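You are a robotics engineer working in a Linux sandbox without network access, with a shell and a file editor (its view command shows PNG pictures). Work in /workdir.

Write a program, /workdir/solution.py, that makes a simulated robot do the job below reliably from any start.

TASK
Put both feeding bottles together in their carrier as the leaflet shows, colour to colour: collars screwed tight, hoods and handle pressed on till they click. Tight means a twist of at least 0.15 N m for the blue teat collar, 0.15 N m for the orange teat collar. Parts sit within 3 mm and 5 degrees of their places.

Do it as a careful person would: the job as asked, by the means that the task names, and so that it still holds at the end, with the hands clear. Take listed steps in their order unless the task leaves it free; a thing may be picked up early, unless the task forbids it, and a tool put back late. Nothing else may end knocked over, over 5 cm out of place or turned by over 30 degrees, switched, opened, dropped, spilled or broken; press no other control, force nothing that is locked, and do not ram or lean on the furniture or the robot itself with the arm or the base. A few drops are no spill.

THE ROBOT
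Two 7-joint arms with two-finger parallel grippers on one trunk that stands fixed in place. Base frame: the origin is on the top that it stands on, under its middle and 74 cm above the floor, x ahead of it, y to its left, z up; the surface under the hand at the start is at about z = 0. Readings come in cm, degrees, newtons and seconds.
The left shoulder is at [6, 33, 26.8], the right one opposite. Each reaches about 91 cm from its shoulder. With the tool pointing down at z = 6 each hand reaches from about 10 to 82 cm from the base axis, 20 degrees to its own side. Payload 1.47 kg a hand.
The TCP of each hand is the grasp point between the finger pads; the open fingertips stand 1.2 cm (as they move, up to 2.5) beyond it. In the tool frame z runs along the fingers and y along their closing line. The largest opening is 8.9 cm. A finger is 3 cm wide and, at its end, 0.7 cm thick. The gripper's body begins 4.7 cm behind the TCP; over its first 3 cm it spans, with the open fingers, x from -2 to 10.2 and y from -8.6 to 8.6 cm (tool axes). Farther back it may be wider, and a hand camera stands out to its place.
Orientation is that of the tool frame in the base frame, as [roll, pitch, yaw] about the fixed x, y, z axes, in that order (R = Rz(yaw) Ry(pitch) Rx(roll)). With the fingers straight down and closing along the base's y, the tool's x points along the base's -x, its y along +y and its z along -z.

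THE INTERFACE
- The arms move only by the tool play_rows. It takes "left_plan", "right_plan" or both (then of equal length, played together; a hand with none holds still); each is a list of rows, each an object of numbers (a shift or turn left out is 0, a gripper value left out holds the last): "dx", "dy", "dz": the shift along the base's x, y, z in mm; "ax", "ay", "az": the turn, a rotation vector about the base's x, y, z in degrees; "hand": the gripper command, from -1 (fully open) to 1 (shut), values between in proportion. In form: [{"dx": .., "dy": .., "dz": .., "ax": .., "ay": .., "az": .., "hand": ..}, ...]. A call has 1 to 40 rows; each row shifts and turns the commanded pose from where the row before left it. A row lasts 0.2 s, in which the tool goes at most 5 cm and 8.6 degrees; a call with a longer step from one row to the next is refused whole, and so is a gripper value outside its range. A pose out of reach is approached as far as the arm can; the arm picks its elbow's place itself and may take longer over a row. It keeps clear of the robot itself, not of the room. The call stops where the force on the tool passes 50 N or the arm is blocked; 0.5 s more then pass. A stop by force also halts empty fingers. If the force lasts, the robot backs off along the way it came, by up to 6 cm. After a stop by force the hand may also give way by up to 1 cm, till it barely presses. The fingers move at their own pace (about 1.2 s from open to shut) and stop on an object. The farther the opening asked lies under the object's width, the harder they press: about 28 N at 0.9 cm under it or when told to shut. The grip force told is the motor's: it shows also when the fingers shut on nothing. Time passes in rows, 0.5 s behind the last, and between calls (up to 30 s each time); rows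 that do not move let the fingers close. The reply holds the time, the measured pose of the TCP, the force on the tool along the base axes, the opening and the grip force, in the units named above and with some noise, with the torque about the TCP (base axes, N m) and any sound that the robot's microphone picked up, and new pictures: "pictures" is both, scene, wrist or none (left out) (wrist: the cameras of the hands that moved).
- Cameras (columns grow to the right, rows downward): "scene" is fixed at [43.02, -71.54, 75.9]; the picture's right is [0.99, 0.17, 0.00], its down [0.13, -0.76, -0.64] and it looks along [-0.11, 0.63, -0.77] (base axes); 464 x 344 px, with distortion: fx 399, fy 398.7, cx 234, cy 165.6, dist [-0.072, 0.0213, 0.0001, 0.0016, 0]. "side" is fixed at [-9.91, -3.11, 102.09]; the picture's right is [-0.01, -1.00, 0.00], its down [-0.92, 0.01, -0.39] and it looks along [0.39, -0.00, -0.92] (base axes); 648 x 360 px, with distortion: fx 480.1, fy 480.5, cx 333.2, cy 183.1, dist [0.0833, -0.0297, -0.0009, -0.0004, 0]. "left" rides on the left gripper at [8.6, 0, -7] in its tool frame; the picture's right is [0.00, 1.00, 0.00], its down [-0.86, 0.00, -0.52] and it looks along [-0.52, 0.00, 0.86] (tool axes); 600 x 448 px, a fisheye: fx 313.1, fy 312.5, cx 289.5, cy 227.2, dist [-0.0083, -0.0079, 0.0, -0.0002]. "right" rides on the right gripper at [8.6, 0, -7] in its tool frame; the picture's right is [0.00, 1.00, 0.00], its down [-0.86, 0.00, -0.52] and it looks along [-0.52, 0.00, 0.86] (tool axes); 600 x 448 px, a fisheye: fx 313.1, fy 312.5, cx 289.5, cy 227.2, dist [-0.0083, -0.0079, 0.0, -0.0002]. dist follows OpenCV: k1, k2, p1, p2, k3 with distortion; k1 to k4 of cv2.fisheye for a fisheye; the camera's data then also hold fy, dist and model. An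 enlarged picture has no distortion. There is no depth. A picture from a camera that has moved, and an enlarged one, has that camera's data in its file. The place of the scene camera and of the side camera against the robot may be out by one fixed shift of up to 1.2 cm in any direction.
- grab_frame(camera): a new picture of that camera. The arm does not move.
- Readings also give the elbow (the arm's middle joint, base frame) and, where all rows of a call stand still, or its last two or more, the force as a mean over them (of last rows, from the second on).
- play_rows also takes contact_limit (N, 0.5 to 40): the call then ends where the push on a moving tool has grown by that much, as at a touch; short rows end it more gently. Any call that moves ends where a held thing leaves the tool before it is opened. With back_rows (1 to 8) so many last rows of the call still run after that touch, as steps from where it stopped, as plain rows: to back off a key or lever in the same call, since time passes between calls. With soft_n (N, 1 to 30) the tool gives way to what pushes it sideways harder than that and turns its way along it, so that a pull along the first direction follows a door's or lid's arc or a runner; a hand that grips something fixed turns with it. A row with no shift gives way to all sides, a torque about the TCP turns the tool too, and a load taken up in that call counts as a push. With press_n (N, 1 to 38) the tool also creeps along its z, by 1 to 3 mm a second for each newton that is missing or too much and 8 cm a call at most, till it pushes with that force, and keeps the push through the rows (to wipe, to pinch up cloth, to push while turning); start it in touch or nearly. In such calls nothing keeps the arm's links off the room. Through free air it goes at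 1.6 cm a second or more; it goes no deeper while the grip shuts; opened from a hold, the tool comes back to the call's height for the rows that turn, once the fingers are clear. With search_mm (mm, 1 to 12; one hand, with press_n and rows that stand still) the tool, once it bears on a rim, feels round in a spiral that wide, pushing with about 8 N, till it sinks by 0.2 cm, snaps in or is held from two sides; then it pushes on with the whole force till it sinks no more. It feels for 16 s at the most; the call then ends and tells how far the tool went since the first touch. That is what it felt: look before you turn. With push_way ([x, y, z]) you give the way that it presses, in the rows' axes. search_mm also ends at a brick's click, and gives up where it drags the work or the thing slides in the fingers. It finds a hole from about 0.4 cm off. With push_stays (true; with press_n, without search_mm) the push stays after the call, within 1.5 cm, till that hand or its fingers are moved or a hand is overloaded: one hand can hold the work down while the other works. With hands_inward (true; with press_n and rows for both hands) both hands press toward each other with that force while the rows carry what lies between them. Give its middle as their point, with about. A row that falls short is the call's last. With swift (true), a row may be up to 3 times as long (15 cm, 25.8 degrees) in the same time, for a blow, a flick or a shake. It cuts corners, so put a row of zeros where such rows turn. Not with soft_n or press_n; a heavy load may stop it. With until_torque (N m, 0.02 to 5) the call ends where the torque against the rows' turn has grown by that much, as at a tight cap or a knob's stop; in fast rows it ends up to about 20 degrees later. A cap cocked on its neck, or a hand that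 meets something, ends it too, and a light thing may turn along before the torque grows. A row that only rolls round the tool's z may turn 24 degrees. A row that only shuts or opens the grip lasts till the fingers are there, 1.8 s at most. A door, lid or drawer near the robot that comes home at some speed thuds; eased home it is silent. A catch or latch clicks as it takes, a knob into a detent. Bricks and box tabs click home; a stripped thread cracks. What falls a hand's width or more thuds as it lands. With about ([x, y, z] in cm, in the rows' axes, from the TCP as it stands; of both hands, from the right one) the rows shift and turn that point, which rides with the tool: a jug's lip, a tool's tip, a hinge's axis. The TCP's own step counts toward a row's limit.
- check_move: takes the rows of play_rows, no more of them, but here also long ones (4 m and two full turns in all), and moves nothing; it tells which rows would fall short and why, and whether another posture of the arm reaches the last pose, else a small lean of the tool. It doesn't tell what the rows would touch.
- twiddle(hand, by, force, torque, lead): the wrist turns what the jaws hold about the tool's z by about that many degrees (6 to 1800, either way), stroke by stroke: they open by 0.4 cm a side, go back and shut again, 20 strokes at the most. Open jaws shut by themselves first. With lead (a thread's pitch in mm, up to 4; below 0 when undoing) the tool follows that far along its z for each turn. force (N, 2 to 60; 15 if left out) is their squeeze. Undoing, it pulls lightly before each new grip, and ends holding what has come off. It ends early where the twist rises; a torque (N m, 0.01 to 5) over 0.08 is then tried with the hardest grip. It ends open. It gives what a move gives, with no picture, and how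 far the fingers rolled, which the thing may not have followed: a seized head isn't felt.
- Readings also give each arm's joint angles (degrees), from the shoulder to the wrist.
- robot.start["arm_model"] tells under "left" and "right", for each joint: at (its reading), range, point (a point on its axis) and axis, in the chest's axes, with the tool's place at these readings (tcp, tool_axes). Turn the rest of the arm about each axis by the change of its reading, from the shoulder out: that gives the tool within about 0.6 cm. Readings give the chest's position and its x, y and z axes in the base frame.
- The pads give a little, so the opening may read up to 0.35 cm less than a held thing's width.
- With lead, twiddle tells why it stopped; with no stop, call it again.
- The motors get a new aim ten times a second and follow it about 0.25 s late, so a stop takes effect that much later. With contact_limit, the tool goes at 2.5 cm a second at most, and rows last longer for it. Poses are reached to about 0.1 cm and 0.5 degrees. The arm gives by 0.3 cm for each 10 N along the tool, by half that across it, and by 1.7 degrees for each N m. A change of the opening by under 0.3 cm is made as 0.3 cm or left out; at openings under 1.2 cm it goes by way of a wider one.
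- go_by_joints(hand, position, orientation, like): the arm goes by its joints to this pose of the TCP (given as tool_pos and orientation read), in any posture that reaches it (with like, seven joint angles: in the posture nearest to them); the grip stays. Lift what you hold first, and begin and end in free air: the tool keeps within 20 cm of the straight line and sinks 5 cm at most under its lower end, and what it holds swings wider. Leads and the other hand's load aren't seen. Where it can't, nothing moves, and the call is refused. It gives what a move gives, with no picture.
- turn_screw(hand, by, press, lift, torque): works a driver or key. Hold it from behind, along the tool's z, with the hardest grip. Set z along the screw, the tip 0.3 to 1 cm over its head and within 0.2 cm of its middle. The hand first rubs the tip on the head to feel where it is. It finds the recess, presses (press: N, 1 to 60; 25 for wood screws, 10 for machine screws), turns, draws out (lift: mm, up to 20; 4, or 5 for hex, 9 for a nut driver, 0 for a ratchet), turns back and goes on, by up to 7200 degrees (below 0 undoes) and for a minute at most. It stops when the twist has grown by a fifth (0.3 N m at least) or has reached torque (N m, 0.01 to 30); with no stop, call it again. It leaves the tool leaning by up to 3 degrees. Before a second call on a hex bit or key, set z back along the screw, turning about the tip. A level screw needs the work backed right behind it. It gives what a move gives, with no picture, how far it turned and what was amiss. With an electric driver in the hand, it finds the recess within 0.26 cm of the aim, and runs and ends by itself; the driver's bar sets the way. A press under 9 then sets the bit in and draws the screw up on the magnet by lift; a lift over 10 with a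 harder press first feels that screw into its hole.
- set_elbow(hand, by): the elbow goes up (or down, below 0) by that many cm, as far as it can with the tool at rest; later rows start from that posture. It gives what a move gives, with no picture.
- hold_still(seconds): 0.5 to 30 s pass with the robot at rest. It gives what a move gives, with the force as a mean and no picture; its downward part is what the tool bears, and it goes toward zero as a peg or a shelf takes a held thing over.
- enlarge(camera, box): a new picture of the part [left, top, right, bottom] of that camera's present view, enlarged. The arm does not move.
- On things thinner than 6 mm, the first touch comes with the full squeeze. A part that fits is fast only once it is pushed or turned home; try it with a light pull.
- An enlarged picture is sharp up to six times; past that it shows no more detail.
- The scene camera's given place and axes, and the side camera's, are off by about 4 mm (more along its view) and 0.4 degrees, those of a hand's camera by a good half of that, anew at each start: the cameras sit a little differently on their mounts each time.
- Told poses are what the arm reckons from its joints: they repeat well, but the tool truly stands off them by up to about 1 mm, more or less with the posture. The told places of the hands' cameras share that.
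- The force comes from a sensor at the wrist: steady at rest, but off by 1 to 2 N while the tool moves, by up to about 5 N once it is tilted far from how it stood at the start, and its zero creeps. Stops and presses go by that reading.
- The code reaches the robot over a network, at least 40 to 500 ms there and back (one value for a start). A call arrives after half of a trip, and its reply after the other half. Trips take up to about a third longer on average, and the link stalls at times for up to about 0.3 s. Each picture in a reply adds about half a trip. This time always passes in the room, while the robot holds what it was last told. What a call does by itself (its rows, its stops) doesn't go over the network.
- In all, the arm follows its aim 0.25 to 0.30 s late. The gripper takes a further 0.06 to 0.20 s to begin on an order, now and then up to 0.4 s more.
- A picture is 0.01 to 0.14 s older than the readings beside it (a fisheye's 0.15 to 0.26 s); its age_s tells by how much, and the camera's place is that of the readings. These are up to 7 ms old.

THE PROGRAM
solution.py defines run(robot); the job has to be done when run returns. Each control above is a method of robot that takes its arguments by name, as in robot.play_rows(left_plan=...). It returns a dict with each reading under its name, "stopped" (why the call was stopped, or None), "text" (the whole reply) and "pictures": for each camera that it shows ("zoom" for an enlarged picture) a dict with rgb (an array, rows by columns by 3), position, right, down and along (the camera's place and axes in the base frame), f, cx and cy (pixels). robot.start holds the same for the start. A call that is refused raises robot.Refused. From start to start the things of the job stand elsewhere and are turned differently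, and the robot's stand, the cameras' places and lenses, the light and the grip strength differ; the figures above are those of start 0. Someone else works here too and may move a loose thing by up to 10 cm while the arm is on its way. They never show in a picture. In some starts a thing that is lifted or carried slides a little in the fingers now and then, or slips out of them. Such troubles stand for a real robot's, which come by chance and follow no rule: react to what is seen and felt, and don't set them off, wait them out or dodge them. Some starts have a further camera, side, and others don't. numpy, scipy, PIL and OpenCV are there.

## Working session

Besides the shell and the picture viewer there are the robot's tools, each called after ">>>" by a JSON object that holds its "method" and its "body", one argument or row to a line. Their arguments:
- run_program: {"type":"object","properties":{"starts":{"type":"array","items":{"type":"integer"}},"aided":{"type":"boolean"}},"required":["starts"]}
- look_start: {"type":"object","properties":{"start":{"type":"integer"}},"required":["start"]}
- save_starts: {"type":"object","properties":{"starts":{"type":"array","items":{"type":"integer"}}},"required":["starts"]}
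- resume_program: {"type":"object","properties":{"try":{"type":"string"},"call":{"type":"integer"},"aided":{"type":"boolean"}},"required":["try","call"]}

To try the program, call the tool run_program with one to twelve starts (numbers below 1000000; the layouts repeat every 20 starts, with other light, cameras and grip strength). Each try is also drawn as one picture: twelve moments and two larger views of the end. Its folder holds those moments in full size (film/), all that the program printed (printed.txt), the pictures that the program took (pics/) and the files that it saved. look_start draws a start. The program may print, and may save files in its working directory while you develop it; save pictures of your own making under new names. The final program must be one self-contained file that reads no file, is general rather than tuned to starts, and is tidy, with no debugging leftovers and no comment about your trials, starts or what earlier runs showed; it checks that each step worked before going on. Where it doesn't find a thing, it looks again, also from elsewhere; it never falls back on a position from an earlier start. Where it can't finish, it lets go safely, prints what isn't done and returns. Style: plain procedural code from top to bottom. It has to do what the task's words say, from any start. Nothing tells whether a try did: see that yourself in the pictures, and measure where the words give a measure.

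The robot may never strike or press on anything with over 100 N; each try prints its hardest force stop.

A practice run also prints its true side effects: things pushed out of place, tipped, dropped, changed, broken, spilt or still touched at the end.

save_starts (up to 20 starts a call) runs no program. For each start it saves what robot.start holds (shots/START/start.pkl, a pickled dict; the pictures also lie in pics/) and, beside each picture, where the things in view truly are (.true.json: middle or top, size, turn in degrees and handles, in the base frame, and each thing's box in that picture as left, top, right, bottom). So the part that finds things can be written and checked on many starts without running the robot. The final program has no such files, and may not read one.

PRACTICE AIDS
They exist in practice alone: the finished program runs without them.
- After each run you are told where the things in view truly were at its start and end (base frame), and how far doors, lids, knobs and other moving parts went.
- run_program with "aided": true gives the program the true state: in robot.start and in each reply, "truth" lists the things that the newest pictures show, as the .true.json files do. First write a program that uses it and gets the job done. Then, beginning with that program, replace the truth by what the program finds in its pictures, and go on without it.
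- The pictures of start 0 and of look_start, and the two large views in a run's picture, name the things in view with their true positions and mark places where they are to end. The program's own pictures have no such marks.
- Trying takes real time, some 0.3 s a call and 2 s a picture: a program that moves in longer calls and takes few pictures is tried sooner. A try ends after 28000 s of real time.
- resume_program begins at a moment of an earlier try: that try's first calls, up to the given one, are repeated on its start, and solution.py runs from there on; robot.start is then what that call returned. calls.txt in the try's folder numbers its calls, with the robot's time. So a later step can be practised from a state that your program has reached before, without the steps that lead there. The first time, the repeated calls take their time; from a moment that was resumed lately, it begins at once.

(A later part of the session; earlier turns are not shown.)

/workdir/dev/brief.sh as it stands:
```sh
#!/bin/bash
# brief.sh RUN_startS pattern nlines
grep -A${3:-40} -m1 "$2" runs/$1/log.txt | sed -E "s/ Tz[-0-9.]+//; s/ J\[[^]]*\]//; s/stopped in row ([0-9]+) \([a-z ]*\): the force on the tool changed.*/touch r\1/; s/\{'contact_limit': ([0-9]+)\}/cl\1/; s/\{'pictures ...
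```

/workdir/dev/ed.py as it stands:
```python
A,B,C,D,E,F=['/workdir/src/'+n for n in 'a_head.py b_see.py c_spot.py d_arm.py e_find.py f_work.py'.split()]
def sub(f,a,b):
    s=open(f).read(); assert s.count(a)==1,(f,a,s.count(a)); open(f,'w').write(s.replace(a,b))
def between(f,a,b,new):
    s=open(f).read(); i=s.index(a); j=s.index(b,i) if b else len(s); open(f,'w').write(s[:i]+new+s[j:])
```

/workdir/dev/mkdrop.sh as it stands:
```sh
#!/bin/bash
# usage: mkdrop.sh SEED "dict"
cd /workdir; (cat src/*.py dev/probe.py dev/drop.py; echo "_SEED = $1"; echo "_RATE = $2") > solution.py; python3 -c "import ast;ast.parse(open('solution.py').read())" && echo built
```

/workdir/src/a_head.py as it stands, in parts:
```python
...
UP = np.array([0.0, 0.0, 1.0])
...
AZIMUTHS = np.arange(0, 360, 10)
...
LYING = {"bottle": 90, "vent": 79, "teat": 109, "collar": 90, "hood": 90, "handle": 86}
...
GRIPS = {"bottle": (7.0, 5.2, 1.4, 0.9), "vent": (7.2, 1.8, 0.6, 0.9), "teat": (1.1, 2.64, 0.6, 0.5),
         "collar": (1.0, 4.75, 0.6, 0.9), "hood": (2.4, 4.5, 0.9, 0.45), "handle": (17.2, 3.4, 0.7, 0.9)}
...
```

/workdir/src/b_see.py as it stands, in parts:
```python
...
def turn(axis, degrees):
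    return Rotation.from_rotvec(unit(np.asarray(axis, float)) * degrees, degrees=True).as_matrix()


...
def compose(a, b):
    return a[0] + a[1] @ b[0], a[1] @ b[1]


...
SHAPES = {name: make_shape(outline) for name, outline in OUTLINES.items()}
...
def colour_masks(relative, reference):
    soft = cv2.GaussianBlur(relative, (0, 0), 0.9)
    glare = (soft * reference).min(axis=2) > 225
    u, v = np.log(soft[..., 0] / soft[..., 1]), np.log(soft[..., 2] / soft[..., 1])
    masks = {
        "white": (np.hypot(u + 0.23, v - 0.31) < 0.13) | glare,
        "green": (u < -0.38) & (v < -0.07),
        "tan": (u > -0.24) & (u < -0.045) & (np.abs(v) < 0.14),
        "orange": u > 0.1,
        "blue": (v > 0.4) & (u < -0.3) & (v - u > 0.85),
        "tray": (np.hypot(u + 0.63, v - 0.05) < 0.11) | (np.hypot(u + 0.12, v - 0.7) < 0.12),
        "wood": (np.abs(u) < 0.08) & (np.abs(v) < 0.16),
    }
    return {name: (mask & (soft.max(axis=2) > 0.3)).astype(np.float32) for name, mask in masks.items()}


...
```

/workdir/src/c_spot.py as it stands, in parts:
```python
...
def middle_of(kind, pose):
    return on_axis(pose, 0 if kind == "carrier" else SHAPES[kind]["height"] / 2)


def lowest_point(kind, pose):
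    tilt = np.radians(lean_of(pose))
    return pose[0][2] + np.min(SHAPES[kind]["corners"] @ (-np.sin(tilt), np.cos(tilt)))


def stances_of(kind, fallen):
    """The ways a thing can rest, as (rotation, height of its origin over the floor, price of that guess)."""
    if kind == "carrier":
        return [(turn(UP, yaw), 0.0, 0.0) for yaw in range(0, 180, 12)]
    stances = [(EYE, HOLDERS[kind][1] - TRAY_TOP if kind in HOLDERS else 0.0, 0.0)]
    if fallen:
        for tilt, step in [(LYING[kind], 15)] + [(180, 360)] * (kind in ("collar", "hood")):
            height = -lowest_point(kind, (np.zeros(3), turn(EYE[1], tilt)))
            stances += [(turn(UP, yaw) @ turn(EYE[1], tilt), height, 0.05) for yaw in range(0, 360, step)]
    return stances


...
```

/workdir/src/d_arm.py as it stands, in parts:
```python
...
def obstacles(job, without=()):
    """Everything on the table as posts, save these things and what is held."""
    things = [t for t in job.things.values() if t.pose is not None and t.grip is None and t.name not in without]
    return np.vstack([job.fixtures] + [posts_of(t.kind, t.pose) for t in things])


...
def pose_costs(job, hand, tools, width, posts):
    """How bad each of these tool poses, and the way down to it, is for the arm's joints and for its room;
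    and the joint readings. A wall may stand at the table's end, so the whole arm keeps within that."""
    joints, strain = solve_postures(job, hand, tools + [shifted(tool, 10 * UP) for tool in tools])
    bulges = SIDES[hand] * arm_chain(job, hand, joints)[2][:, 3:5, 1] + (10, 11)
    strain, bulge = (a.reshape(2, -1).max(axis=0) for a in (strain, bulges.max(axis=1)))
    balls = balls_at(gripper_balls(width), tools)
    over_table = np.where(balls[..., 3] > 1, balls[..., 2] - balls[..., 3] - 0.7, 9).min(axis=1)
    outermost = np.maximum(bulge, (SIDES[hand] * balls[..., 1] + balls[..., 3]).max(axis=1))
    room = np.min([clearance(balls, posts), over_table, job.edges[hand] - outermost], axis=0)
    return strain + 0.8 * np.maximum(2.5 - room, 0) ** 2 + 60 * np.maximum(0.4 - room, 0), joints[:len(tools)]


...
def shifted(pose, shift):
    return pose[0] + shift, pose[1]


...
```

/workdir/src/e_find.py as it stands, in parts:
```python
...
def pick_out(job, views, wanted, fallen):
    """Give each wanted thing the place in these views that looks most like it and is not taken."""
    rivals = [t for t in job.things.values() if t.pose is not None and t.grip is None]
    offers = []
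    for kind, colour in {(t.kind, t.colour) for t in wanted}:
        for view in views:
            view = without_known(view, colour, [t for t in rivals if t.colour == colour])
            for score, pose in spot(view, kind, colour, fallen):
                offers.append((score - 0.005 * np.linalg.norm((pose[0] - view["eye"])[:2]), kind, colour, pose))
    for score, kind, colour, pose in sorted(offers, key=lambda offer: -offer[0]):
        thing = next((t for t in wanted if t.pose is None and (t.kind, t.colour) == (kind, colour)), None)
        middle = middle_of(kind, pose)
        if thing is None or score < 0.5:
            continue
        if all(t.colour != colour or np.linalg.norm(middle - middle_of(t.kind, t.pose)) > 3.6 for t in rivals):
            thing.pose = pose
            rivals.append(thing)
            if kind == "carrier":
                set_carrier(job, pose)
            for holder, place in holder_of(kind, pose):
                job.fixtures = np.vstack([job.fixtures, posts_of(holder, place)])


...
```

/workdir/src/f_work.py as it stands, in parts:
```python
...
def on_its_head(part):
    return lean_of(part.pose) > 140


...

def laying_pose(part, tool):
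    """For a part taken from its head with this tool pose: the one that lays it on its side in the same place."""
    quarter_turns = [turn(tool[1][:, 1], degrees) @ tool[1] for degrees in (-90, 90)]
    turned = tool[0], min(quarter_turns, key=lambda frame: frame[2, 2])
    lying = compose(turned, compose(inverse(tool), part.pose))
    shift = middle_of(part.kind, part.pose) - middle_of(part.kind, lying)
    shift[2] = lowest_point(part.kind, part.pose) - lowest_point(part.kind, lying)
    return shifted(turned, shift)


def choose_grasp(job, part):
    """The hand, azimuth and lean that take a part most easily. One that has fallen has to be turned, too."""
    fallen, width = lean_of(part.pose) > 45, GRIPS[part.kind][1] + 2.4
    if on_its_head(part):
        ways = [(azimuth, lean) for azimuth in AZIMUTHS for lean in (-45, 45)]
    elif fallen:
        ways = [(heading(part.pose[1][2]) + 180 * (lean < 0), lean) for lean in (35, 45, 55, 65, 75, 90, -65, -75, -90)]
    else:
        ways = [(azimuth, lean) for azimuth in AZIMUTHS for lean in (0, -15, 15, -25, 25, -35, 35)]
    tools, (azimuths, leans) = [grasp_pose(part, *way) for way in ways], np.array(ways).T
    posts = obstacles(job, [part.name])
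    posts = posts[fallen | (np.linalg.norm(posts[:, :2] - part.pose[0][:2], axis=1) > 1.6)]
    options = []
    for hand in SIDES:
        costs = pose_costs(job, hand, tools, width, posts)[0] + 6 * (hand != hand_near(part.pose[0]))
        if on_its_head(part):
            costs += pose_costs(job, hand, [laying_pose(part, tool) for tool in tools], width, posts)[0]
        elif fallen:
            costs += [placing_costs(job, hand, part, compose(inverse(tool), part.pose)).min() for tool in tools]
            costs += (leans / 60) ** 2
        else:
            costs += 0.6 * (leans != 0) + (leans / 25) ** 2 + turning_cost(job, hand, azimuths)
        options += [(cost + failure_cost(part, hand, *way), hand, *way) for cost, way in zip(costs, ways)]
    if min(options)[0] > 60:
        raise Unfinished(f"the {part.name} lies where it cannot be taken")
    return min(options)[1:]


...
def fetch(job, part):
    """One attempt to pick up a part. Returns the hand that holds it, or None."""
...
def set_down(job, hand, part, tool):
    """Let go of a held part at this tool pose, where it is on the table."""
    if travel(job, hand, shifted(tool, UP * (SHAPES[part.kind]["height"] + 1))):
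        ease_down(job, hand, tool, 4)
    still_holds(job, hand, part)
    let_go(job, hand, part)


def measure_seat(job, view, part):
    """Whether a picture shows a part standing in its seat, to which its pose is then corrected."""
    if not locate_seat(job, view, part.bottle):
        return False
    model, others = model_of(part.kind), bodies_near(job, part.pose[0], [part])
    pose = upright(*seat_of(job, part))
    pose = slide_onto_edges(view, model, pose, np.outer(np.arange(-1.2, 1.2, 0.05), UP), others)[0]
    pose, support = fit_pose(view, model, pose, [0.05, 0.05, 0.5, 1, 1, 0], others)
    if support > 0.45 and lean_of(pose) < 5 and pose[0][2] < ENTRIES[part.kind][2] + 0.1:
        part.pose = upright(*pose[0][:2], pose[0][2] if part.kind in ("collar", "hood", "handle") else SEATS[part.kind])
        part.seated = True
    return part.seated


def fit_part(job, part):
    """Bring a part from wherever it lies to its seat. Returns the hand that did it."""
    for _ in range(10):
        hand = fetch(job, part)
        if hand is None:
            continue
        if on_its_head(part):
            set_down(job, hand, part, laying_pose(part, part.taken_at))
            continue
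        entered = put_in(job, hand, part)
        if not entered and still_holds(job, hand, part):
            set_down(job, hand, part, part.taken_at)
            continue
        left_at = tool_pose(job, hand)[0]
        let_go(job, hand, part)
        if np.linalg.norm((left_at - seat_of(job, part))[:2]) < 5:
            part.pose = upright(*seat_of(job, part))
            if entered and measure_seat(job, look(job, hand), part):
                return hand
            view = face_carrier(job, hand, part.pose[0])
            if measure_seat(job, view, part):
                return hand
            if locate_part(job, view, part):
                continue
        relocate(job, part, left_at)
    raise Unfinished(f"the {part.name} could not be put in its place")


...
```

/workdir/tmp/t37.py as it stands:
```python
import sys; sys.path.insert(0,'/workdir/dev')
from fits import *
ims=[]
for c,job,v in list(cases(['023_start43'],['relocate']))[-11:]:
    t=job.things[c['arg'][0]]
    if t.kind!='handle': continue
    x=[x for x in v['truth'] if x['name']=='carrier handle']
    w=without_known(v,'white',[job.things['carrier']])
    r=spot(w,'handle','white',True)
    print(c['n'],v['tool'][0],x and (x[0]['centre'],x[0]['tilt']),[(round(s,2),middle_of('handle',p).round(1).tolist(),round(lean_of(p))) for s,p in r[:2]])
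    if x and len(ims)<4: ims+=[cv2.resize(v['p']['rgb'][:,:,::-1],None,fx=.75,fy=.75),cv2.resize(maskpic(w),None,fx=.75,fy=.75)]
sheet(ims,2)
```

```bash
cd /workdir && cat > tmp/ed36.py <<'EOF'
import sys; sys.path.insert(0,'/workdir/dev')
from ed import *
sub(B,'"white": (np.hypot(u + 0.23, v - 0.31) < 0.13) | glare,','"white": (np.hypot(u + 0.23, v - 0.31) < 0.13) & (soft[..., 1] > 0.62) | glare,')
sub(C,'''        for tilt, step in [(LYING[kind], 15)] + [(180, 360)] * (kind in ("collar", "hood")):
''','''        lying = LYING[kind], min(15, int(100 / SHAPES[kind]["height"]))
        for tilt, step in [lying, (180, 360)] if kind in ("collar", "hood") else [lying]:
''')
sub(D,'60 * np.maximum(0.4 - room, 0)','20 * np.maximum(0.4 - room, 0)')
between(F,'def laying_pose(','def choose_grasp(','')
sub(F,'''        if on_its_head(part):
            costs += pose_costs(job, hand, [laying_pose(part, tool) for tool in tools], width, posts)[0]
        elif fallen:
''','''        if fallen and not on_its_head(part):
''')
sub(F,'def measure_seat(','''def lay_down(job, hand, part, home):
    """Set a part that was taken from its head down on its side, in the free place where it first stood."""
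    taken = part.taken_at[1]
    frame = min((turn(taken[:, 1], degrees) @ taken for degrees in (-90, 90)), key=lambda frame: frame[2, 2])
    tools = []
    for azimuth in AZIMUTHS:
        tool = np.zeros(3), turn(UP, azimuth) @ frame
        lying = compose(tool, part.grip)
        shift = middle_of(part.kind, home) - middle_of(part.kind, lying)
        shift[2] = lowest_point(part.kind, home) - lowest_point(part.kind, lying)
        tools.append(shifted(tool, shift))
    set_down(job, hand, part, tools[pose_costs(job, hand, tools, GRIPS[part.kind][1] + 1.6, obstacles(job))[0].argmin()])


def measure_seat(''')
sub(F,'''    for _ in range(10):
        hand = fetch(job, part)''','''    home = part.pose
    for _ in range(12):
        hand = fetch(job, part)''')
sub(F,'set_down(job, hand, part, laying_pose(part, part.taken_at))','lay_down(job, hand, part, home)')
EOF
python3 tmp/ed36.py; export OMP_NUM_THREADS=1; python3 tmp/t37.py; python3 tmp/sv2.py | grep white
```

```text
440 [34.5  -1.44 31.02] ([32.1, -3.6, 1.3], 87) [(np.float64(0.89), [32.1, -3.6, 1.3], 86), (np.float64(0.63), [3.7, -34.7, 1.3], 86)]
446 [23.23 -2.55 31.03] ([32.1, -3.6, 1.3], 87) [(np.float64(0.81), [32.2, -3.7, 1.3], 86), (np.float64(0.58), [53.3, -1.2, 1.3], 86)]
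448 [19.07 -0.69 31.01] ([32.1, -3.6, 1.3], 87) [(np.float64(0.82), [32.1, -3.7, 1.3], 86), (np.float64(0.48), [5.3, 33.3, 1.3], 86)]
450 [34.49  1.49 31.  ] ([32.1, -3.6, 1.3], 87) [(np.float64(0.87), [32.2, -3.6, 1.3], 86), (np.float64(0.63), [33.5, -4.2, 1.3], 86)]
453 [34.48 -1.43 31.02] ([32.1, -3.6, 1.3], 87) [(np.float64(0.89), [32.1, -3.6, 1.3], 86), (np.float64(0.5), [4.6, 31.0, 1.3], 86)]
456 [22.1  11.74 31.01] ([32.1, -3.6, 1.3], 87) [(np.float64(0.87), [32.1, -3.7, 1.3], 86), (np.float64(0.51), [3.7, 33.0, 1.3], 86)]
458 [30.95 27.99 31.02] ([32.1, -3.6, 1.3], 87) [(np.float64(0.78), [32.1, -3.6, 1.3], 86), (np.float64(0.54), [53.3, 7.3, 1.3], 86)]
461 [ 30.96 -28.04  31.05] ([32.1, -3.6, 1.3], 87) [(np.float64(0.85), [32.2, -3.7, 1.3], 86), (np.float64(0.6), [53.7, 0.0, 1.3], 86)]
464 [42.01 32.96 30.97] ([32.1, -3.6, 1.3], 87) [(np.float64(0.48), [60.8, 32.8, 1.3], 86), (np.float64(0.43), [53.2, 24.3, 1.3], 86)]
467 [ 41.99 -32.97  31.  ] ([32.1, -3.6, 1.3], 87) [(np.float64(0.47), [1.5, -33.7, 1.3], 86), (np.float64(0.43), [3.9, -35.8, 1.3], 86)]
470 [32.55 49.49 31.01] ([32.1, -3.6, 1.3], 87) [(np.float64(0.46), [61.7, 32.7, 1.3], 86), (np.float64(0.46), [4.7, 35.1, 1.3], 86)]
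('carrier', 'white') 42 true low: 0.79(2244) 0.80(2118) 0.80(2253) 0.81(184) 0.81(1914) med 0.85 false high: 0.36 0.36 0.39
('handle', 'white') 42 true low: 0.62(2242) 0.66(2121) 0.68(2132) 0.68(191) 0.69(1910) med 0.78 false high: 0.56 0.56 0.61
```

```bash
cd /workdir && cat > tmp/ed37.py <<'EOF'
import sys; sys.path.insert(0,'/workdir/dev')
from ed import *
sub(E,'''    offers = []
    for kind, colour in {''','''    bulky, offers = job.fixtures[job.fixtures[:, 3] > 1.5], []
    for kind, colour in {''')
sub(E,'''        if thing is None or score < 0.5:
''','''        if thing is None or score < 0.5 or np.any(np.linalg.norm(bulky[:, :2] - middle[:2], axis=1) < bulky[:, 3] + 0.5):
''')
EOF
python3 tmp/ed37.py; dev/mkdrop.sh 1 "dict(bottle=0.35, vent=0.35, teat=0.45, collar=0.5, hood=0.6, handle=0.8)"; rm -rf old/src024; cp -r src old/src024
```

```text
built
```

>>> {"method": "run_program", "body": {
  "starts": [42,43,44,55,46,48],
  "aided": true
}}

```text
start 42: the program ran to its end; ended at 992 s after 487 calls; force stops 0; side effects: none; picture: runs/024_start42/film.png
truly, at the start (base frame, cm): bottle carrier middle [38.8, -2.5, 1.7], turned -22.0 degrees; blue feeding bottle middle [34.7, 41.8, 5.7], turned -63.0 degrees; vent tube middle [39.2, 35.1, 4.6], turned 117.0 degrees; teat middle [35.6, 24.4, 2.5], turned 117.0 degrees; orange feeding bottle middle [33.3, -38.4, 5.7], turned -102.0 degrees; vent tube middle [42.8, -32.1, 4.6], turned 78.0 degrees; teat middle [36.5, -22.7, 2.5], turned 78.0 degrees; blue teat collar middle [25.7, -35.8, 1.6], turned 78.0 degrees; blue bottle hood middle [21.8, 34.2, 2.7], turned 117.0 degrees; orange teat collar middle [28.0, 21.7, 1.6], turned 117.0 degrees; orange bottle hood middle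 [28.5, -22.1, 2.7], turned 78.0 degrees; carrier handle middle [41.0, -40.5, 9.7], turned 78.0 degrees; green drying tray middle [32.0, 31.5, 3.0], turned -63.0 degrees; bottle leaflet middle [62.5, 1.0, 13.3], turned -90.0 degrees; purple drying tray middle [34.9, -30.5, 3.0], turned -102.0 degrees
truly, at the end (base frame, cm): bottle carrier middle [39.7, -3.1, 1.7], turned -27.0 degrees; blue feeding bottle middle [34.8, -0.6, 5.8], turned -83.0 degrees; vent tube middle [34.7, -0.6, 8.8], turned -97.0 degrees; teat middle [34.7, -0.6, 13.4], turned 104.0 degrees; orange feeding bottle middle [44.8, -5.6, 5.8], turned -104.0 degrees; vent tube middle [44.8, -5.5, 8.8], turned -39.0 degrees; teat middle [44.8, -5.6, 13.4], turned 106.0 degrees; blue teat collar middle [34.8, -0.6, 11.1], turned -113.0 degrees; blue bottle hood middle [34.8, -0.6, 14.1], turned -9.0 degrees; orange teat collar middle [44.8, -5.6, 11.1], turned -104.0 degrees; orange bottle hood middle [44.8, -5.6, 14.1], turned 89.0 degrees; carrier handle middle [39.7, -3.1, 10.5], turned 101.0 degrees; green drying tray middle [32.0, 31.5, 3.0], turned -63.0 degrees; purple drying tray middle [34.8, -30.1, 3.0], turned -101.0 degrees

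start 43: the program ran to its end; ended at 959 s after 441 calls; force stops 0; side effects: none; picture: runs/024_start43/film.png
truly, at the start (base frame, cm): bottle carrier middle [32.4, 13.3, 1.7], turned -4.0 degrees; blue feeding bottle middle [39.2, 55.8, 5.7], turned -78.0 degrees; vent tube middle [41.8, 48.2, 4.6], turned 102.0 degrees; teat middle [35.7, 38.7, 2.5], turned 102.0 degrees; orange feeding bottle middle [32.9, -29.0, 5.7], turned -91.0 degrees; vent tube middle [41.0, -21.1, 4.6], turned 89.0 degrees; teat middle [33.1, -13.0, 2.5], turned 89.0 degrees; blue teat collar middle [24.9, -27.8, 1.6], turned 89.0 degrees; blue bottle hood middle [24.7, 51.7, 2.7], turned 102.0 degrees; orange teat collar middle [27.6, 38.0, 1.6], turned 102.0 degrees; orange bottle hood middle [25.1, -13.8, 2.7], turned 89.0 degrees; carrier handle middle [40.8, -29.6, 9.7], turned 89.0 degrees; bottle leaflet middle [62.4, 12.5, 13.3], turned -89.0 degrees; green drying tray middle [34.0, 46.5, 3.0], turned -78.0 degrees; purple drying tray middle [33.0, -21.0, 3.0], turned -91.0 degrees
truly, at the end (base frame, cm): bottle carrier middle [33.4, 13.4, 1.7], turned -9.0 degrees; blue feeding bottle middle [28.0, 14.2, 5.8], turned -74.0 degrees; vent tube middle [28.0, 14.2, 8.8], turned 174.0 degrees; teat middle [28.0, 14.2, 13.4], turned 122.0 degrees; orange feeding bottle middle [38.9, 12.5, 5.8], turned 159.0 degrees; vent tube middle [38.9, 12.5, 8.8], turned 90.0 degrees; teat middle [38.9, 12.5, 13.4], turned 81.0 degrees; blue teat collar middle [28.0, 14.2, 11.1], turned -51.0 degrees; blue bottle hood middle [28.0, 14.2, 14.1], turned -180.0 degrees; orange teat collar middle [38.9, 12.5, 11.1], turned -102.0 degrees; orange bottle hood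 middle [38.9, 12.5, 14.2], turned 88.0 degrees; carrier handle middle [33.4, 13.4, 10.5], turned 13.0 degrees; green drying tray middle [34.0, 46.5, 3.0], turned -78.0 degrees; purple drying tray middle [33.0, -21.0, 3.0], turned -91.0 degrees

start 44: the program ran to its end; ended at 1062 s after 526 calls; force stops 0; side effects: none; picture: runs/024_start44/film.png
truly, at the start (base frame, cm): bottle carrier middle [24.5, 5.6, 1.7], turned 125.0 degrees; blue feeding bottle middle [38.1, 40.9, 5.7], turned -100.0 degrees; vent tube middle [37.8, 32.8, 4.6], turned 80.0 degrees; teat middle [28.6, 26.3, 2.5], turned 80.0 degrees; orange feeding bottle middle [29.2, -41.8, 5.7], turned -81.0 degrees; vent tube middle [35.9, -32.7, 4.6], turned 99.0 degrees; teat middle [26.8, -26.0, 2.5], turned 99.0 degrees; blue teat collar middle [21.2, -42.0, 1.6], turned 99.0 degrees; blue bottle hood middle [23.2, 42.4, 2.7], turned 80.0 degrees; orange teat collar middle [20.9, 28.6, 1.6], turned 80.0 degrees; orange bottle hood middle [19.1, -28.2, 2.7], turned 99.0 degrees; carrier handle middle [37.2, -41.1, 9.7], turned 99.0 degrees; bottle leaflet middle [57.5, 1.0, 13.3], turned -90.0 degrees; green drying tray middle [29.9, 34.2, 3.0], turned -100.0 degrees; purple drying tray middle [28.0, -33.9, 3.0], turned -81.0 degrees
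truly, at the end (base frame, cm): bottle carrier middle [26.3, 6.4, 1.7], turned 94.0 degrees; blue feeding bottle middle [25.9, 12.0, 5.8], turned -140.0 degrees; vent tube middle [26.0, 12.1, 8.8], turned 69.0 degrees; teat middle [26.0, 12.1, 13.4], turned -77.0 degrees; orange feeding bottle middle [26.7, 0.9, 5.8], turned -89.0 degrees; vent tube middle [26.7, 0.9, 8.8], turned -161.0 degrees; teat middle [26.7, 0.9, 13.4], turned 102.0 degrees; blue teat collar middle [25.9, 12.0, 11.1], turned -91.0 degrees; blue bottle hood middle [25.9, 12.0, 14.1], turned -10.0 degrees; orange teat collar middle [26.7, 0.9, 11.1], turned -108.0 degrees; orange bottle hood middle [26.7, 0.9, 14.1], turned 102.0 degrees; carrier handle middle [26.3, 6.4, 10.5], turned 10.0 degrees; green drying tray middle [29.9, 34.2, 3.0], turned -100.0 degrees; purple drying tray middle [28.0, -33.9, 3.0], turned -81.0 degrees

start 55: the program ran to its end; ended at 177 s after 80 calls; force stops 0; side effects: none; picture: runs/024_start55/film.png
truly, at the start (base frame, cm): bottle carrier middle [22.6, -7.0, 1.7], turned -22.0 degrees; blue feeding bottle middle [36.3, 25.8, 5.7], turned -101.0 degrees; vent tube middle [35.7, 17.7, 4.6], turned 79.0 degrees; teat middle [26.3, 11.4, 2.5], turned 79.0 degrees; orange feeding bottle middle [31.2, -48.9, 5.7], turned -73.0 degrees; vent tube middle [36.6, -38.9, 4.6], turned 107.0 degrees; teat middle [26.6, -33.6, 2.5], turned 107.0 degrees; blue teat collar middle [23.3, -50.2, 1.6], turned 107.0 degrees; blue bottle hood middle [21.4, 27.7, 2.7], turned 79.0 degrees; orange teat collar middle [18.7, 14.0, 1.6], turned 79.0 degrees; orange bottle hood middle [19.3, -36.8, 2.7], turned 107.0 degrees; carrier handle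 middle [39.0, -47.1, 9.7], turned 107.0 degrees; bottle leaflet middle [57.5, -9.0, 13.3], turned -90.0 degrees; purple drying tray middle [28.9, -41.2, 3.0], turned -73.0 degrees; green drying tray middle [27.9, 19.3, 3.0], turned -101.0 degrees
truly, at the end (base frame, cm): bottle carrier middle [22.6, -7.0, 1.7], turned -22.0 degrees; blue feeding bottle middle [26.2, 27.9, 3.0], turned -4.0 degrees; vent tube middle [35.7, 17.6, 4.6], turned 78.0 degrees; teat middle [26.3, 11.4, 2.5], turned 79.0 degrees; orange feeding bottle middle [31.2, -48.9, 5.7], turned -73.0 degrees; vent tube middle [36.6, -38.9, 4.6], turned 107.0 degrees; teat middle [26.6, -33.6, 2.5], turned 107.0 degrees; blue teat collar middle [23.3, -50.2, 1.6], turned 107.0 degrees; blue bottle hood middle [20.9, 27.1, 2.7], turned 80.0 degrees; orange teat collar middle [18.7, 14.0, 1.6], turned 79.0 degrees; orange bottle hood middle [19.3, -36.8, 2.7], turned 107.0 degrees; carrier handle middle [39.0, -47.1, 9.7], turned 107.0 degrees; purple drying tray middle [28.9, -41.2, 3.0], turned -73.0 degrees; green drying tray middle [27.9, 19.3, 3.0], turned -101.0 degrees
Stopped: the blue bottle lies where it cannot be taken. Not done: blue bottle, orange bottle, orange vent, blue vent, blue teat, orange teat, blue collar, orange collar, blue hood, orange hood, handle.

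start 46: the program ran to its end; ended at 181 s after 106 calls; force stops 0; side effects: none; picture: runs/024_start46/film.png
truly, at the start (base frame, cm): bottle carrier middle [31.7, 2.6, 1.7], turned -22.0 degrees; blue feeding bottle middle [41.7, 37.2, 5.7], turned -104.0 degrees; vent tube middle [40.8, 29.2, 4.6], turned 76.0 degrees; teat middle [31.1, 23.3, 2.5], turned 76.0 degrees; orange feeding bottle middle [32.1, -33.8, 5.7], turned -88.0 degrees; vent tube middle [39.8, -25.5, 4.6], turned 92.0 degrees; teat middle [31.5, -17.8, 2.5], turned 92.0 degrees; blue teat collar middle [24.1, -33.0, 1.6], turned 92.0 degrees; blue bottle hood middle [26.8, 39.8, 2.7], turned 76.0 degrees; orange teat collar middle [23.6, 26.2, 1.6], turned 76.0 degrees; orange bottle hood middle [23.6, -19.1, 2.7], turned 92.0 degrees; carrier handle middle [40.1, -34.0, 9.7], turned 92.0 degrees; green drying tray middle [33.0, 31.1, 3.0], turned -104.0 degrees; bottle leaflet middle [61.3, 4.2, 13.3], turned -88.0 degrees; purple drying tray middle [31.8, -25.8, 3.0], turned -88.0 degrees
truly, at the end (base frame, cm): bottle carrier middle [31.7, 2.6, 1.7], turned -22.0 degrees; blue feeding bottle middle [37.5, 27.4, 3.0], turned 28.0 degrees; vent tube middle [40.8, 28.9, 4.6], turned 85.0 degrees; teat middle [30.6, 23.2, 2.5], turned 80.0 degrees; orange feeding bottle middle [32.1, -33.8, 5.7], turned -88.0 degrees; vent tube middle [39.8, -25.5, 4.6], turned 92.0 degrees; teat middle [31.5, -17.8, 2.5], turned 92.0 degrees; blue teat collar middle [24.1, -33.0, 1.6], turned 92.0 degrees; blue bottle hood middle [26.9, 39.6, 2.7], turned 76.0 degrees; orange teat collar middle [23.6, 26.0, 1.6], turned 76.0 degrees; orange bottle hood middle [23.6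, -19.1, 2.7], turned 92.0 degrees; carrier handle middle [40.1, -34.0, 9.7], turned 92.0 degrees; green drying tray middle [33.0, 30.9, 3.0], turned -104.0 degrees; purple drying tray middle [31.8, -25.8, 3.0], turned -88.0 degrees
Stopped: the blue bottle could not be put in its place. Not done: blue bottle, orange bottle, orange vent, blue vent, blue teat, orange teat, blue collar, orange collar, blue hood, orange hood, handle.

start 48: the program ran to its end; ended at 966 s after 504 calls; force stops 0; side effects: none; picture: runs/024_start48/film.png
truly, at the start (base frame, cm): bottle carrier middle [27.8, 9.7, 1.7], turned 95.0 degrees; blue feeding bottle middle [43.4, 45.4, 5.7], turned -102.0 degrees; vent tube middle [42.8, 37.4, 4.6], turned 78.0 degrees; teat middle [33.3, 31.2, 2.5], turned 78.0 degrees; orange feeding bottle middle [36.6, -31.0, 5.7], turned -73.0 degrees; vent tube middle [41.9, -21.0, 4.6], turned 107.0 degrees; teat middle [31.9, -15.8, 2.5], turned 107.0 degrees; blue teat collar middle [28.7, -32.5, 1.6], turned 107.0 degrees; blue bottle hood middle [28.5, 47.5, 2.7], turned 78.0 degrees; orange teat collar middle [25.7, 33.8, 1.6], turned 78.0 degrees; orange bottle hood middle [24.5, -19.1, 2.7], turned 107.0 degrees; carrier handle middle [44.4, -29.2, 9.7], turned 107.0 degrees; bottle leaflet middle [62.5, 6.0, 13.3], turned -90.0 degrees; green drying tray middle [34.9, 39.0, 3.0], turned -102.0 degrees; purple drying tray middle [34.2, -23.4, 3.0], turned -73.0 degrees
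truly, at the end (base frame, cm): bottle carrier middle [28.4, 9.1, 1.7], turned 91.0 degrees; blue feeding bottle middle [28.4, 14.7, 5.8], turned -40.0 degrees; vent tube middle [28.4, 14.7, 8.8], turned 79.0 degrees; teat middle [28.4, 14.6, 13.4], turned 75.0 degrees; orange feeding bottle middle [28.5, 3.5, 5.8], turned 3.0 degrees; vent tube middle [28.5, 3.5, 8.8], turned -141.0 degrees; teat middle [28.5, 3.5, 13.4], turned 7.0 degrees; blue teat collar middle [28.4, 14.7, 11.1], turned -136.0 degrees; blue bottle hood middle [28.4, 14.7, 14.1], turned 79.0 degrees; orange teat collar middle [28.5, 3.5, 11.1], turned -150.0 degrees; orange bottle hood middle [28.5, 3.5, 14.1], turned 108.0 degrees; carrier handle middle [49.8, 4.7, 1.3], turned -11.0 degrees; green drying tray middle [34.9, 39.0, 3.0], turned -102.0 degrees; purple drying tray middle [34.3, -23.4, 3.0], turned -73.0 degrees
Stopped: the handle could not be put in its place. Not done: handle.
```

```bash
cd /workdir && python3 dev/summ.py 024 | sed -E "s/\[\('[^]]*\], ([0-9]+)\)[^|]*/t\1 /g" | cut -c1-2200
```

```text
024_start42 fetches 18 #30:DROP plan {'-': '0', 'handle': 'C', 'blue vent': 'C', 'blue hood': 'C', 'orange vent': 'C' | #53:slid orange bottle 0.64 | #70:thud | #71:DROP C orange vent [ 46. -24.  23.] t0 | #71:<< put_in(right orange vent) -> False | #73:>> relocate(orange vent [ 45.58 -24.16  23.45]) | #78:locate_part vent err [0.11 0.12 0.3 ] | #105:thud | #106:DROP C blue vent [38.  5. 23.] t79 | #106:<< put_in(left blue vent) -> False | #108:>> relocate(blue vent [38.18  5.49 23.34]) | #145:search | #163:DROP C orange teat [ 42. -14.  21.] t0 | #163:<< put_in(right orange teat) -> False | #165:>> relocate(orange teat [ 41.85 -13.86  21.14]) | #177:gripsup orange teat 0.39 | #182:locate_seat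 bottle err [ 0.26 -0.03 -0.  ] | #185:search | #188:locate_carrier carrier err [ 0.27 -0.02 -0.  ] | #201:locate_carrier carrier err [ 0.29 -0.05 -0.  ] | #201:locate_seat bottle err [ 0.28  0.01 -0.  ] | #206:locate_carrier carrier err [ 0.26 -0.04 -0.  ] | twist 0.53 | #285:locate_seat bottle err [ 0.05 -0.29 -0.  ] | twist 0.49 | #335:thud | #336:DROP C blue hood [32. 21. 25.] t180 | #336:<< put_in(left blue hood) -> False | #338:>> relocate(blue hood [31.87 20.99 24.55]) | #346:= locate_part(blue hood) -> False ERR hood -0.04 -0.07 -0.05 tilt 180/180 | #367: it found no way there; nothing moved | #370:measure_grip hood err [-0.34  0.03  0.2 ] | #370:slid blue hood 0.65 | #372:measure_grip hood err [-0.29 -0.01  0.26] | #399:thud | #400:DROP C orange hood [ 34. -17.  27.] t91 | #400:<< put_in(right orange hood) -> False | #402:>> relocate(orange hood [ 34.14 -17.48  26.54]) | #446:thud | #447:DROP C handle [ 46. -26.  38.] t90 | #447:<< put_in(right handle) -> False | #449:>> relocate(handle [ 45.55 -25.72  38.38]) | #463: it found no way there; nothing moved | #472:locate_carrier carrier err [ 0.52  0.39 -0.  ] | #472:measure_seat handle err [ 0.29 -0.1   0.  ] | #472:= measure_seat(handle) -> False ERR handle 0.29 -0.10 0.00 tilt 0/0 | real 1669 cpu 53
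024_start43 fetches 17 #30:DROP plan {'-': '0', 'handle': 'C', 'blue bottle': 'E', 'blue vent': 'E', 'blue collar': ' | #37:DROP E blue bottle [27. 14. 12.] t0 | #37:<< put_in(left blue bottle) -> False | #54:thud | #55:DROP C orange bottle [43. -4. 39.] t104 | #55:<< put_in(right orange bottle) -> False | #57:>> relocate(orange bottle [42.54 -3.71 38.67]) | #63:>> relocate(orange bottle [ 43.86 -12.37   2.62]) | #94:DROP A orange vent [ 41. -21.  12.] t0 | #94:<< put_in(right orange vent) -> False | #96:>> relocate(orange vent [ 41.   -21.12  11.82]) | #133:DROP E blue vent [27. 14. 21.] t0 | #133:<< put_in(left blue vent) -> False | #153:search | #161:locate_part teat err [-5.15  0.9  -0.05] | #161:= locate_part(orange teat) -> False ERR teat -5.15 0.90 -0.05 tilt 0/0 | #161:>> relocate(orange teat [ 33.25 -13.     0.4 ]) | #180:search | #195:thud | #196:DROP C blue collar [ 32. -12.  29.] t0 | #196:<< put_in(right blue collar) -> False | #198:>> relocate(blue collar [ 31.91 -12.38  28.52]) | twist 0.65 | #281:search | twist 0.43 | #350:measure_grip hood err [-0.01 -0.21 -0.32] | #350:slid blue hood 0.46 | #352:measure_grip hood err [-0.08 -0.16 -0.34] | #405:thud | #406:DROP C handle [42.  1. 40.] t87 | #406:<< put_in(right handle) -> False | #408:>> relocate(handle [41.79  0.69 39.53]) | #427:search | real 1505 cpu 51
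024_start44 fetches 22 #30:DROP plan {'-': '0', 'handle': 'C', 'blue vent': 'E', 'blue teat': 'B', 'blue hood': 'C',  | #52:thud | #53:DROP C orange bottle [ 35. -31.  35.] t84 | #53:<< put_in(right orange bottle) -> False | #55:>> relocate(orange bottle [ 34.88 -31.2   35.12]) | #72:gripsup orange bottle 0.43 | #89:thud | #90:DROP C orange vent [ 37. -15.  24.] t0 | #90:<< put_in(right orange vent) -> False | #92:>> relocate(orange vent [ 36.83 -14.73  23.58]) | #127:DROP E blue vent [21. 10. 21.] t0 | #127:<< put_in(left blue vent) -> False | #142:thud | #143:DROP B blue teat [29. 26. 20.] t0 | #143:<< put_in(left blue teat) -> False | #145:>> relocate(blue teat [28.8  26.38 19.96]) | #150:locate_part teat err [-2.96 -5.35 -0.05] | #150:= locate_part(blue teat) -> False ERR teat -2.96 -5.35 -0.05 tilt 0/0 | #150:>> relocate(blue teat [28.64 26.45  0.4 ]) | #168:search | #189:search | twist 0.64 | #270:thud | #271:DROP C orange collar [28. 12. 26.] t180 | #271:<< put_in(left orange collar) -> False | #273:>> relocate(orange collar [28.47 12.34 26.35]) | #297:reach | #298:reach | #301:reach | #310:reach | #313:locate_carrier carrier err [ 0.32  1.85 -0.  ] | #313:= locate_carrier() -> False ERR carrier 0.32 1.85 -0.00 tilt 0/0 | #313:locate_seat bottle err [-0.36  1.44 -0.  ] | #316:search | #318: it found no way there; nothing moved | #322:locate_carrier carrier err [ 0.45  0.47 -0.  ] | #322:locate_seat bottle err [-0.29 -0.04 -0.  ] | #324:locate_carrier carrier err [ 0.45  0.47 -0.  ] | #324:= locate_carrier() -> False ERR carrier 0.45 0.47 -0.00 tilt 0/0 | #324:locate_seat bottle err [-0.27 -0.01 -0.  ] | #327:search | #330:locate_carrier carrier err [ 0.33  0.36 -0.  ] | #330:locate_seat bottle err [-0.38 -0.12 -0.  ] | #330:measure_seat collar err [-0.31 -0.13  0.01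] | #334:locate_carrier carrier err [ 0.33  0.36 -0.  ] | #334:= locate_carrier() -> False ERR carrier 0.33 0.36 -0.00 tilt 0/0 | #342:locate_carrier carrier err [ 0.43  0.26 -0.  ] | #342:= locate_carrier() -> False ERR carrier 0.43 0.26 -0.00 tilt 0/0 | #350:locate_carrier carrier err [-0.71 -0.51 -0.  ] | #350:locate_seat bottle err [-1.27 -1.05 -0.  ] | #354:locate_carrier carrier err [-0.6
024_start46 fetches 12 #30:DROP plan {'-': '0', 'blue bottle': 'C', 'blue hood': 'E', 'orange bottle': 'C', 'orange v | #33:thud | #34:DROP C blue bottle [36. 13. 22.] t90 | #34:<< put_in(left blue bottle) -> False | #36:>> relocate(blue bottle [35.96 13.13 21.5 ]) | #104:!! fit_part(blue bottle) Unfinished('the blue bottle could not be put in its place') | real 277 cpu 21
024_start48 fetches 25 #4:>> relocate(orange bottle) | #43:DROP plan {'-': '0', 'handle': 'C', 'blue bottle': 'C', 'blue collar': 'E', 'blue hood': ' | #46:thud | #47:DROP C blue bottle [38. 24. 22.] t90 | #47:<< put_in(left blue bottle) -> False | #49:>> relocate(blue bottle [37.71 24.06 22.21]) | #86:DROP E orange bottle [28.  4. 12.] t0 | #86:<< put_in(right orange bottle) -> False | #102:DROP B orange vent [ 42. -21.  23.] t0 | #102:<< put_in(right orange vent) -> False | #104:>> relocate(orange vent [ 41.95 -21.08  23.03]) | #159:search | #176:thud | #177:DROP C orange teat [32. -7. 21.] t0 | #177:<< put_in(right orange teat) -> False | #179:>> relocate(orange teat [31.87 -6.84 20.65]) | #195:slid orange teat 0.34 | #200:search | #219:DROP E blue collar [28. 15. 20.] t0 | #219:<< put_in(right blue collar) -> False | twist 0.51 | #288:search | twist 0.47 | #356:DROP E blue hood [28. 15. 20.] t0 | #356:<< put_in(left blue hood) -> False | #407:thud | #408:DROP C handle [40. -3. 38.] t87 | #408:<< put_in(right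 handle) -> False | #410:>> relocate(handle [39.64 -2.94 38.39]) | #477: it found no way there; nothing moved | #502:!! fit_part(handle) Unfinished('the handle could not be put in its place') | real 1514 cpu 70
024_start55 fetches 10 #30:DROP plan {'-': '0', 'handle': 'D', 'blue bottle': 'C', 'blue vent': 'C', 'blue teat': 'B' | #34:DROP C blue bottle [35. 14. 22.] t90 | #34:<< put_in(left blue bottle) -> False | #36:>> relocate(blue bottle [34.58 13.88 21.83]) | #78:!! choose_grasp(blue bottle) Unfinished('the blue bottle lies where it cannot be taken') | #78:!! fetch(blue bottle) Unfinished('the blue bottle lies where it cannot be taken') | #78:!! fit_part(blue bottle) Unfinished('the blue bottle lies where it cannot be taken') | real 250 cpu 17
```

```bash
cd /workdir && dev/brief.sh 024_start44 '  #283 ' 52 175 | grep -v "seen_grip\|settle_askew"; echo; grep -E "#29[5-9] |#30[01] |#310 " runs/024_start44/log.txt | sed -E 's/.*(J\[.*)/\1/' | cut -c1-330
```

```text
  #283 l n2 cl5 p[27.45,14.98,2.9] o[-44.9,-130.0] F[-1.2,-0.5,0.1] w7.16/0  
  #284 l n2  p[27.45,14.98,2.89] o[-44.9,-130.0] F[-1.2,-0.5,0.2] w4.72/27  
  #285 l n4  p[27.43,15.0,4.92] o[-44.9,-129.9] F[-1.1,-0.5,-0.1] w4.72/27  
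<< fetch(orange collar) -> left 
>> set_down(left orange collar <[21.6  26.62  3.28] l134.9 h110>)
  #286 l n6  p[27.45,15.04,24.5] o[-45.3,-130.2] F[-1.2,-0.6,0.1] w4.72/28  
  #287 l J  p[21.61,26.62,24.52] o[45.1,-70.2] F[0.0,0.9,0.6] w4.72/27  
  #288 l n7  p[21.6,26.61,6.65] o[44.9,-70.0] F[0.0,1.0,0.8] w4.72/27  
  #289 l n10 cl4 p[21.59,26.63,3.34] o[45.4,-69.7] F[-0.1,1.0,0.6] w4.72/27  
  #290 l n2  p[21.59,26.61,3.34] o[45.4,-69.7] F[0.0,1.0,1.0] w6.36/0  
  #291 l n4  p[21.59,26.66,10.73] o[45.3,-69.7] F[0.3,1.0,0.8] w6.36/0  
>> fetch(orange collar)
 = choose_grasp(orange collar) -> (right,130.15,75) 
  #292 l n4  p[21.54,26.61,21.52] o[45.2,-69.7] F[0.3,1.1,0.9] w6.36/0  
  #293 l J  p[32.98,46.04,32.02] o[0.0,-0.2] F[-0.2,-0.1,0.0] w6.36/0  
  #294 r n1  p[33.08,-46.0,31.97] o[-0.2,0.2] F[1.2,0.2,0.7] w7.12/0  
  #295 r J  p[20.54,29.65,10.21] o[-14.3,-70.8] F[1.4,1.2,0.8] w7.12/0  
  #296 r n1 PIC p[20.57,29.63,10.22] o[-14.3,-70.8] F[1.4,1.1,0.8] w7.12/0  
 = locate_part(orange collar) -> True ERR collar -0.11 0.12 -0.23 tilt 91/90
  #297 r n3  p[20.49,29.63,10.12] o[-14.3,-71.2] F[1.7,0.5,0.8] w7.12/0  {'right hand out of reach,approached as far as the arm can': 'row 1 (row 1: the arm would meet the oth
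  #298 r n18 cl5 p[20.38,29.56,9.31] o[-14.3,-71.6] F[1.6,0.7,0.6] w7.12/0  {'right hand out of reach,approached as far as the arm can': 'row 3 (row 3: the arm would meet the 
>> fetch(orange collar)
 = choose_grasp(orange collar) -> (right,325.90,-75) 
  #299 r n2  p[20.33,29.52,14.02] o[-14.2,-71.6] F[1.8,0.6,0.7] w7.12/0  
  #300 r J  p[19.94,29.46,13.98] o[16.0,110.5] F[1.2,0.7,0.8] w7.12/0  
  #301 r n3  p[19.94,29.47,13.5] o[16.0,110.5] F[1.6,0.8,1.0] w7.12/0  {'right hand out of reach,approached as far as the arm can': 'row 1 (row 1: the arm would meet the other
>> fetch(orange collar)
 = choose_grasp(orange collar) -> (right,325.90,-90) 
  #302 r J  p[20.12,28.94,9.95] o[1.2,110.5] F[1.0,0.2,0.3] w7.12/0  
  #303 r n1 PIC p[20.14,28.95,9.92] o[1.2,110.5] F[0.8,0.3,0.3] w7.12/0  
 = locate_part(orange collar) -> True ERR collar -0.04 -0.09 -0.23 tilt 91/90
  #304 r n2  p[20.14,28.79,8.81] o[0.9,111.0] F[1.0,0.4,0.7] w7.12/0  
  #305 r n14 cl5 p[20.21,28.77,3.91] o[1.1,111.0] F[1.4,0.2,0.8] w7.12/0  
  #306 r n1 PIC p[20.21,28.77,3.93] o[1.1,111.0] F[1.3,0.1,0.8] w7.12/0  
 = locate_part(orange collar) -> True ERR collar -0.06 0.01 -0.06 tilt 89/90
  #307 r n3 cl5 p[20.42,28.86,4.22] o[-1.3,109.8] F[0.4,0.0,0.4] w7.12/0  
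  #308 r n2  p[20.4,28.87,4.23] o[-1.4,109.8] F[0.3,0.2,0.6] w4.72/23  
  #309 r n4  p[20.37,28.85,6.17] o[-1.4,109.8] F[0.3,0.0,0.1] w4.72/24  
<< fetch(orange collar) -> right 
>> put_in(right orange collar)
>> aim(right orange collar)
  #310 r n7  p[20.4,28.81,18.4] o[-1.4,109.8] F[0.4,0.4,0.4] w4.72/24  {'right hand out of reach,approached as far as the arm can': 'row 4 (row 4: the arm would meet the other
  #311 r J  p[28.67,-0.03,29.06] o[-89.5,-5.4] F[-2.3,1.0,-0.2] w4.72/24  
  #312 r n4  p[28.6,-0.02,19.5] o[-89.7,-15.9] F[-2.6,1.0,-0.2] w4.72/24  
  #313 r n1 PIC p[28.61,-0.04,19.52] o[-89.7,-13.8] F[-2.7,1.0,-0.2] w4.72/23  
 = measure_grip(orange collar) -> 0.18 ERR collar -0.04 -0.01 -0.19 tilt 1/1
 = locate_carrier() -> False ERR carrier 0.32 1.85 -0.00 tilt 0/0
 = locate_seat(orange) -> True ERR bottle -0.36 1.44 -0.00 tilt 0/0
  #314 r n2  p[28.82,0.15,18.75] o[-90.0,-81.4] F[-2.1,0.8,0.4] w4.72/23  
<< aim(right orange collar) -> 130 

J[85, 56, -12, 52, 3, 84, 147]  
J[85, 56, -12, 52, 3, 84, 147]  
J[86, 55, -13, 54, 2, 82, 148]  {'right hand out of reach, approached as far as the arm can': 'row 1 (row 1: the arm would meet the other arm; short by 0.8 cm and 6.0 degrees)'}
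J[57, 62, 49, 55, -49, 90, 169]  {'right hand out of reach, approached as far as the arm can': 'row 3 (row 3: the arm would meet the other arm; short by 0.4 cm and 1.0 degrees)'}
J[59, 60, 48, 51, -47, 95, 167]  
J[80, 56, 0, 45, -8, 92, -29]  
J[80, 56, 0, 46, -8, 91, -29]  {'right hand out of reach, approached as far as the arm can': 'row 1 (row 1: the arm would meet the other arm; short by 1.5 cm and 0.0 degrees)'}
J[55, 43, 30, 66, -11, 78, -28]  {'right hand out of reach, approached as far as the arm can': 'row 4 (row 4: the arm would meet the other arm; short by 0.8 cm and 0.0 degrees)'}
```

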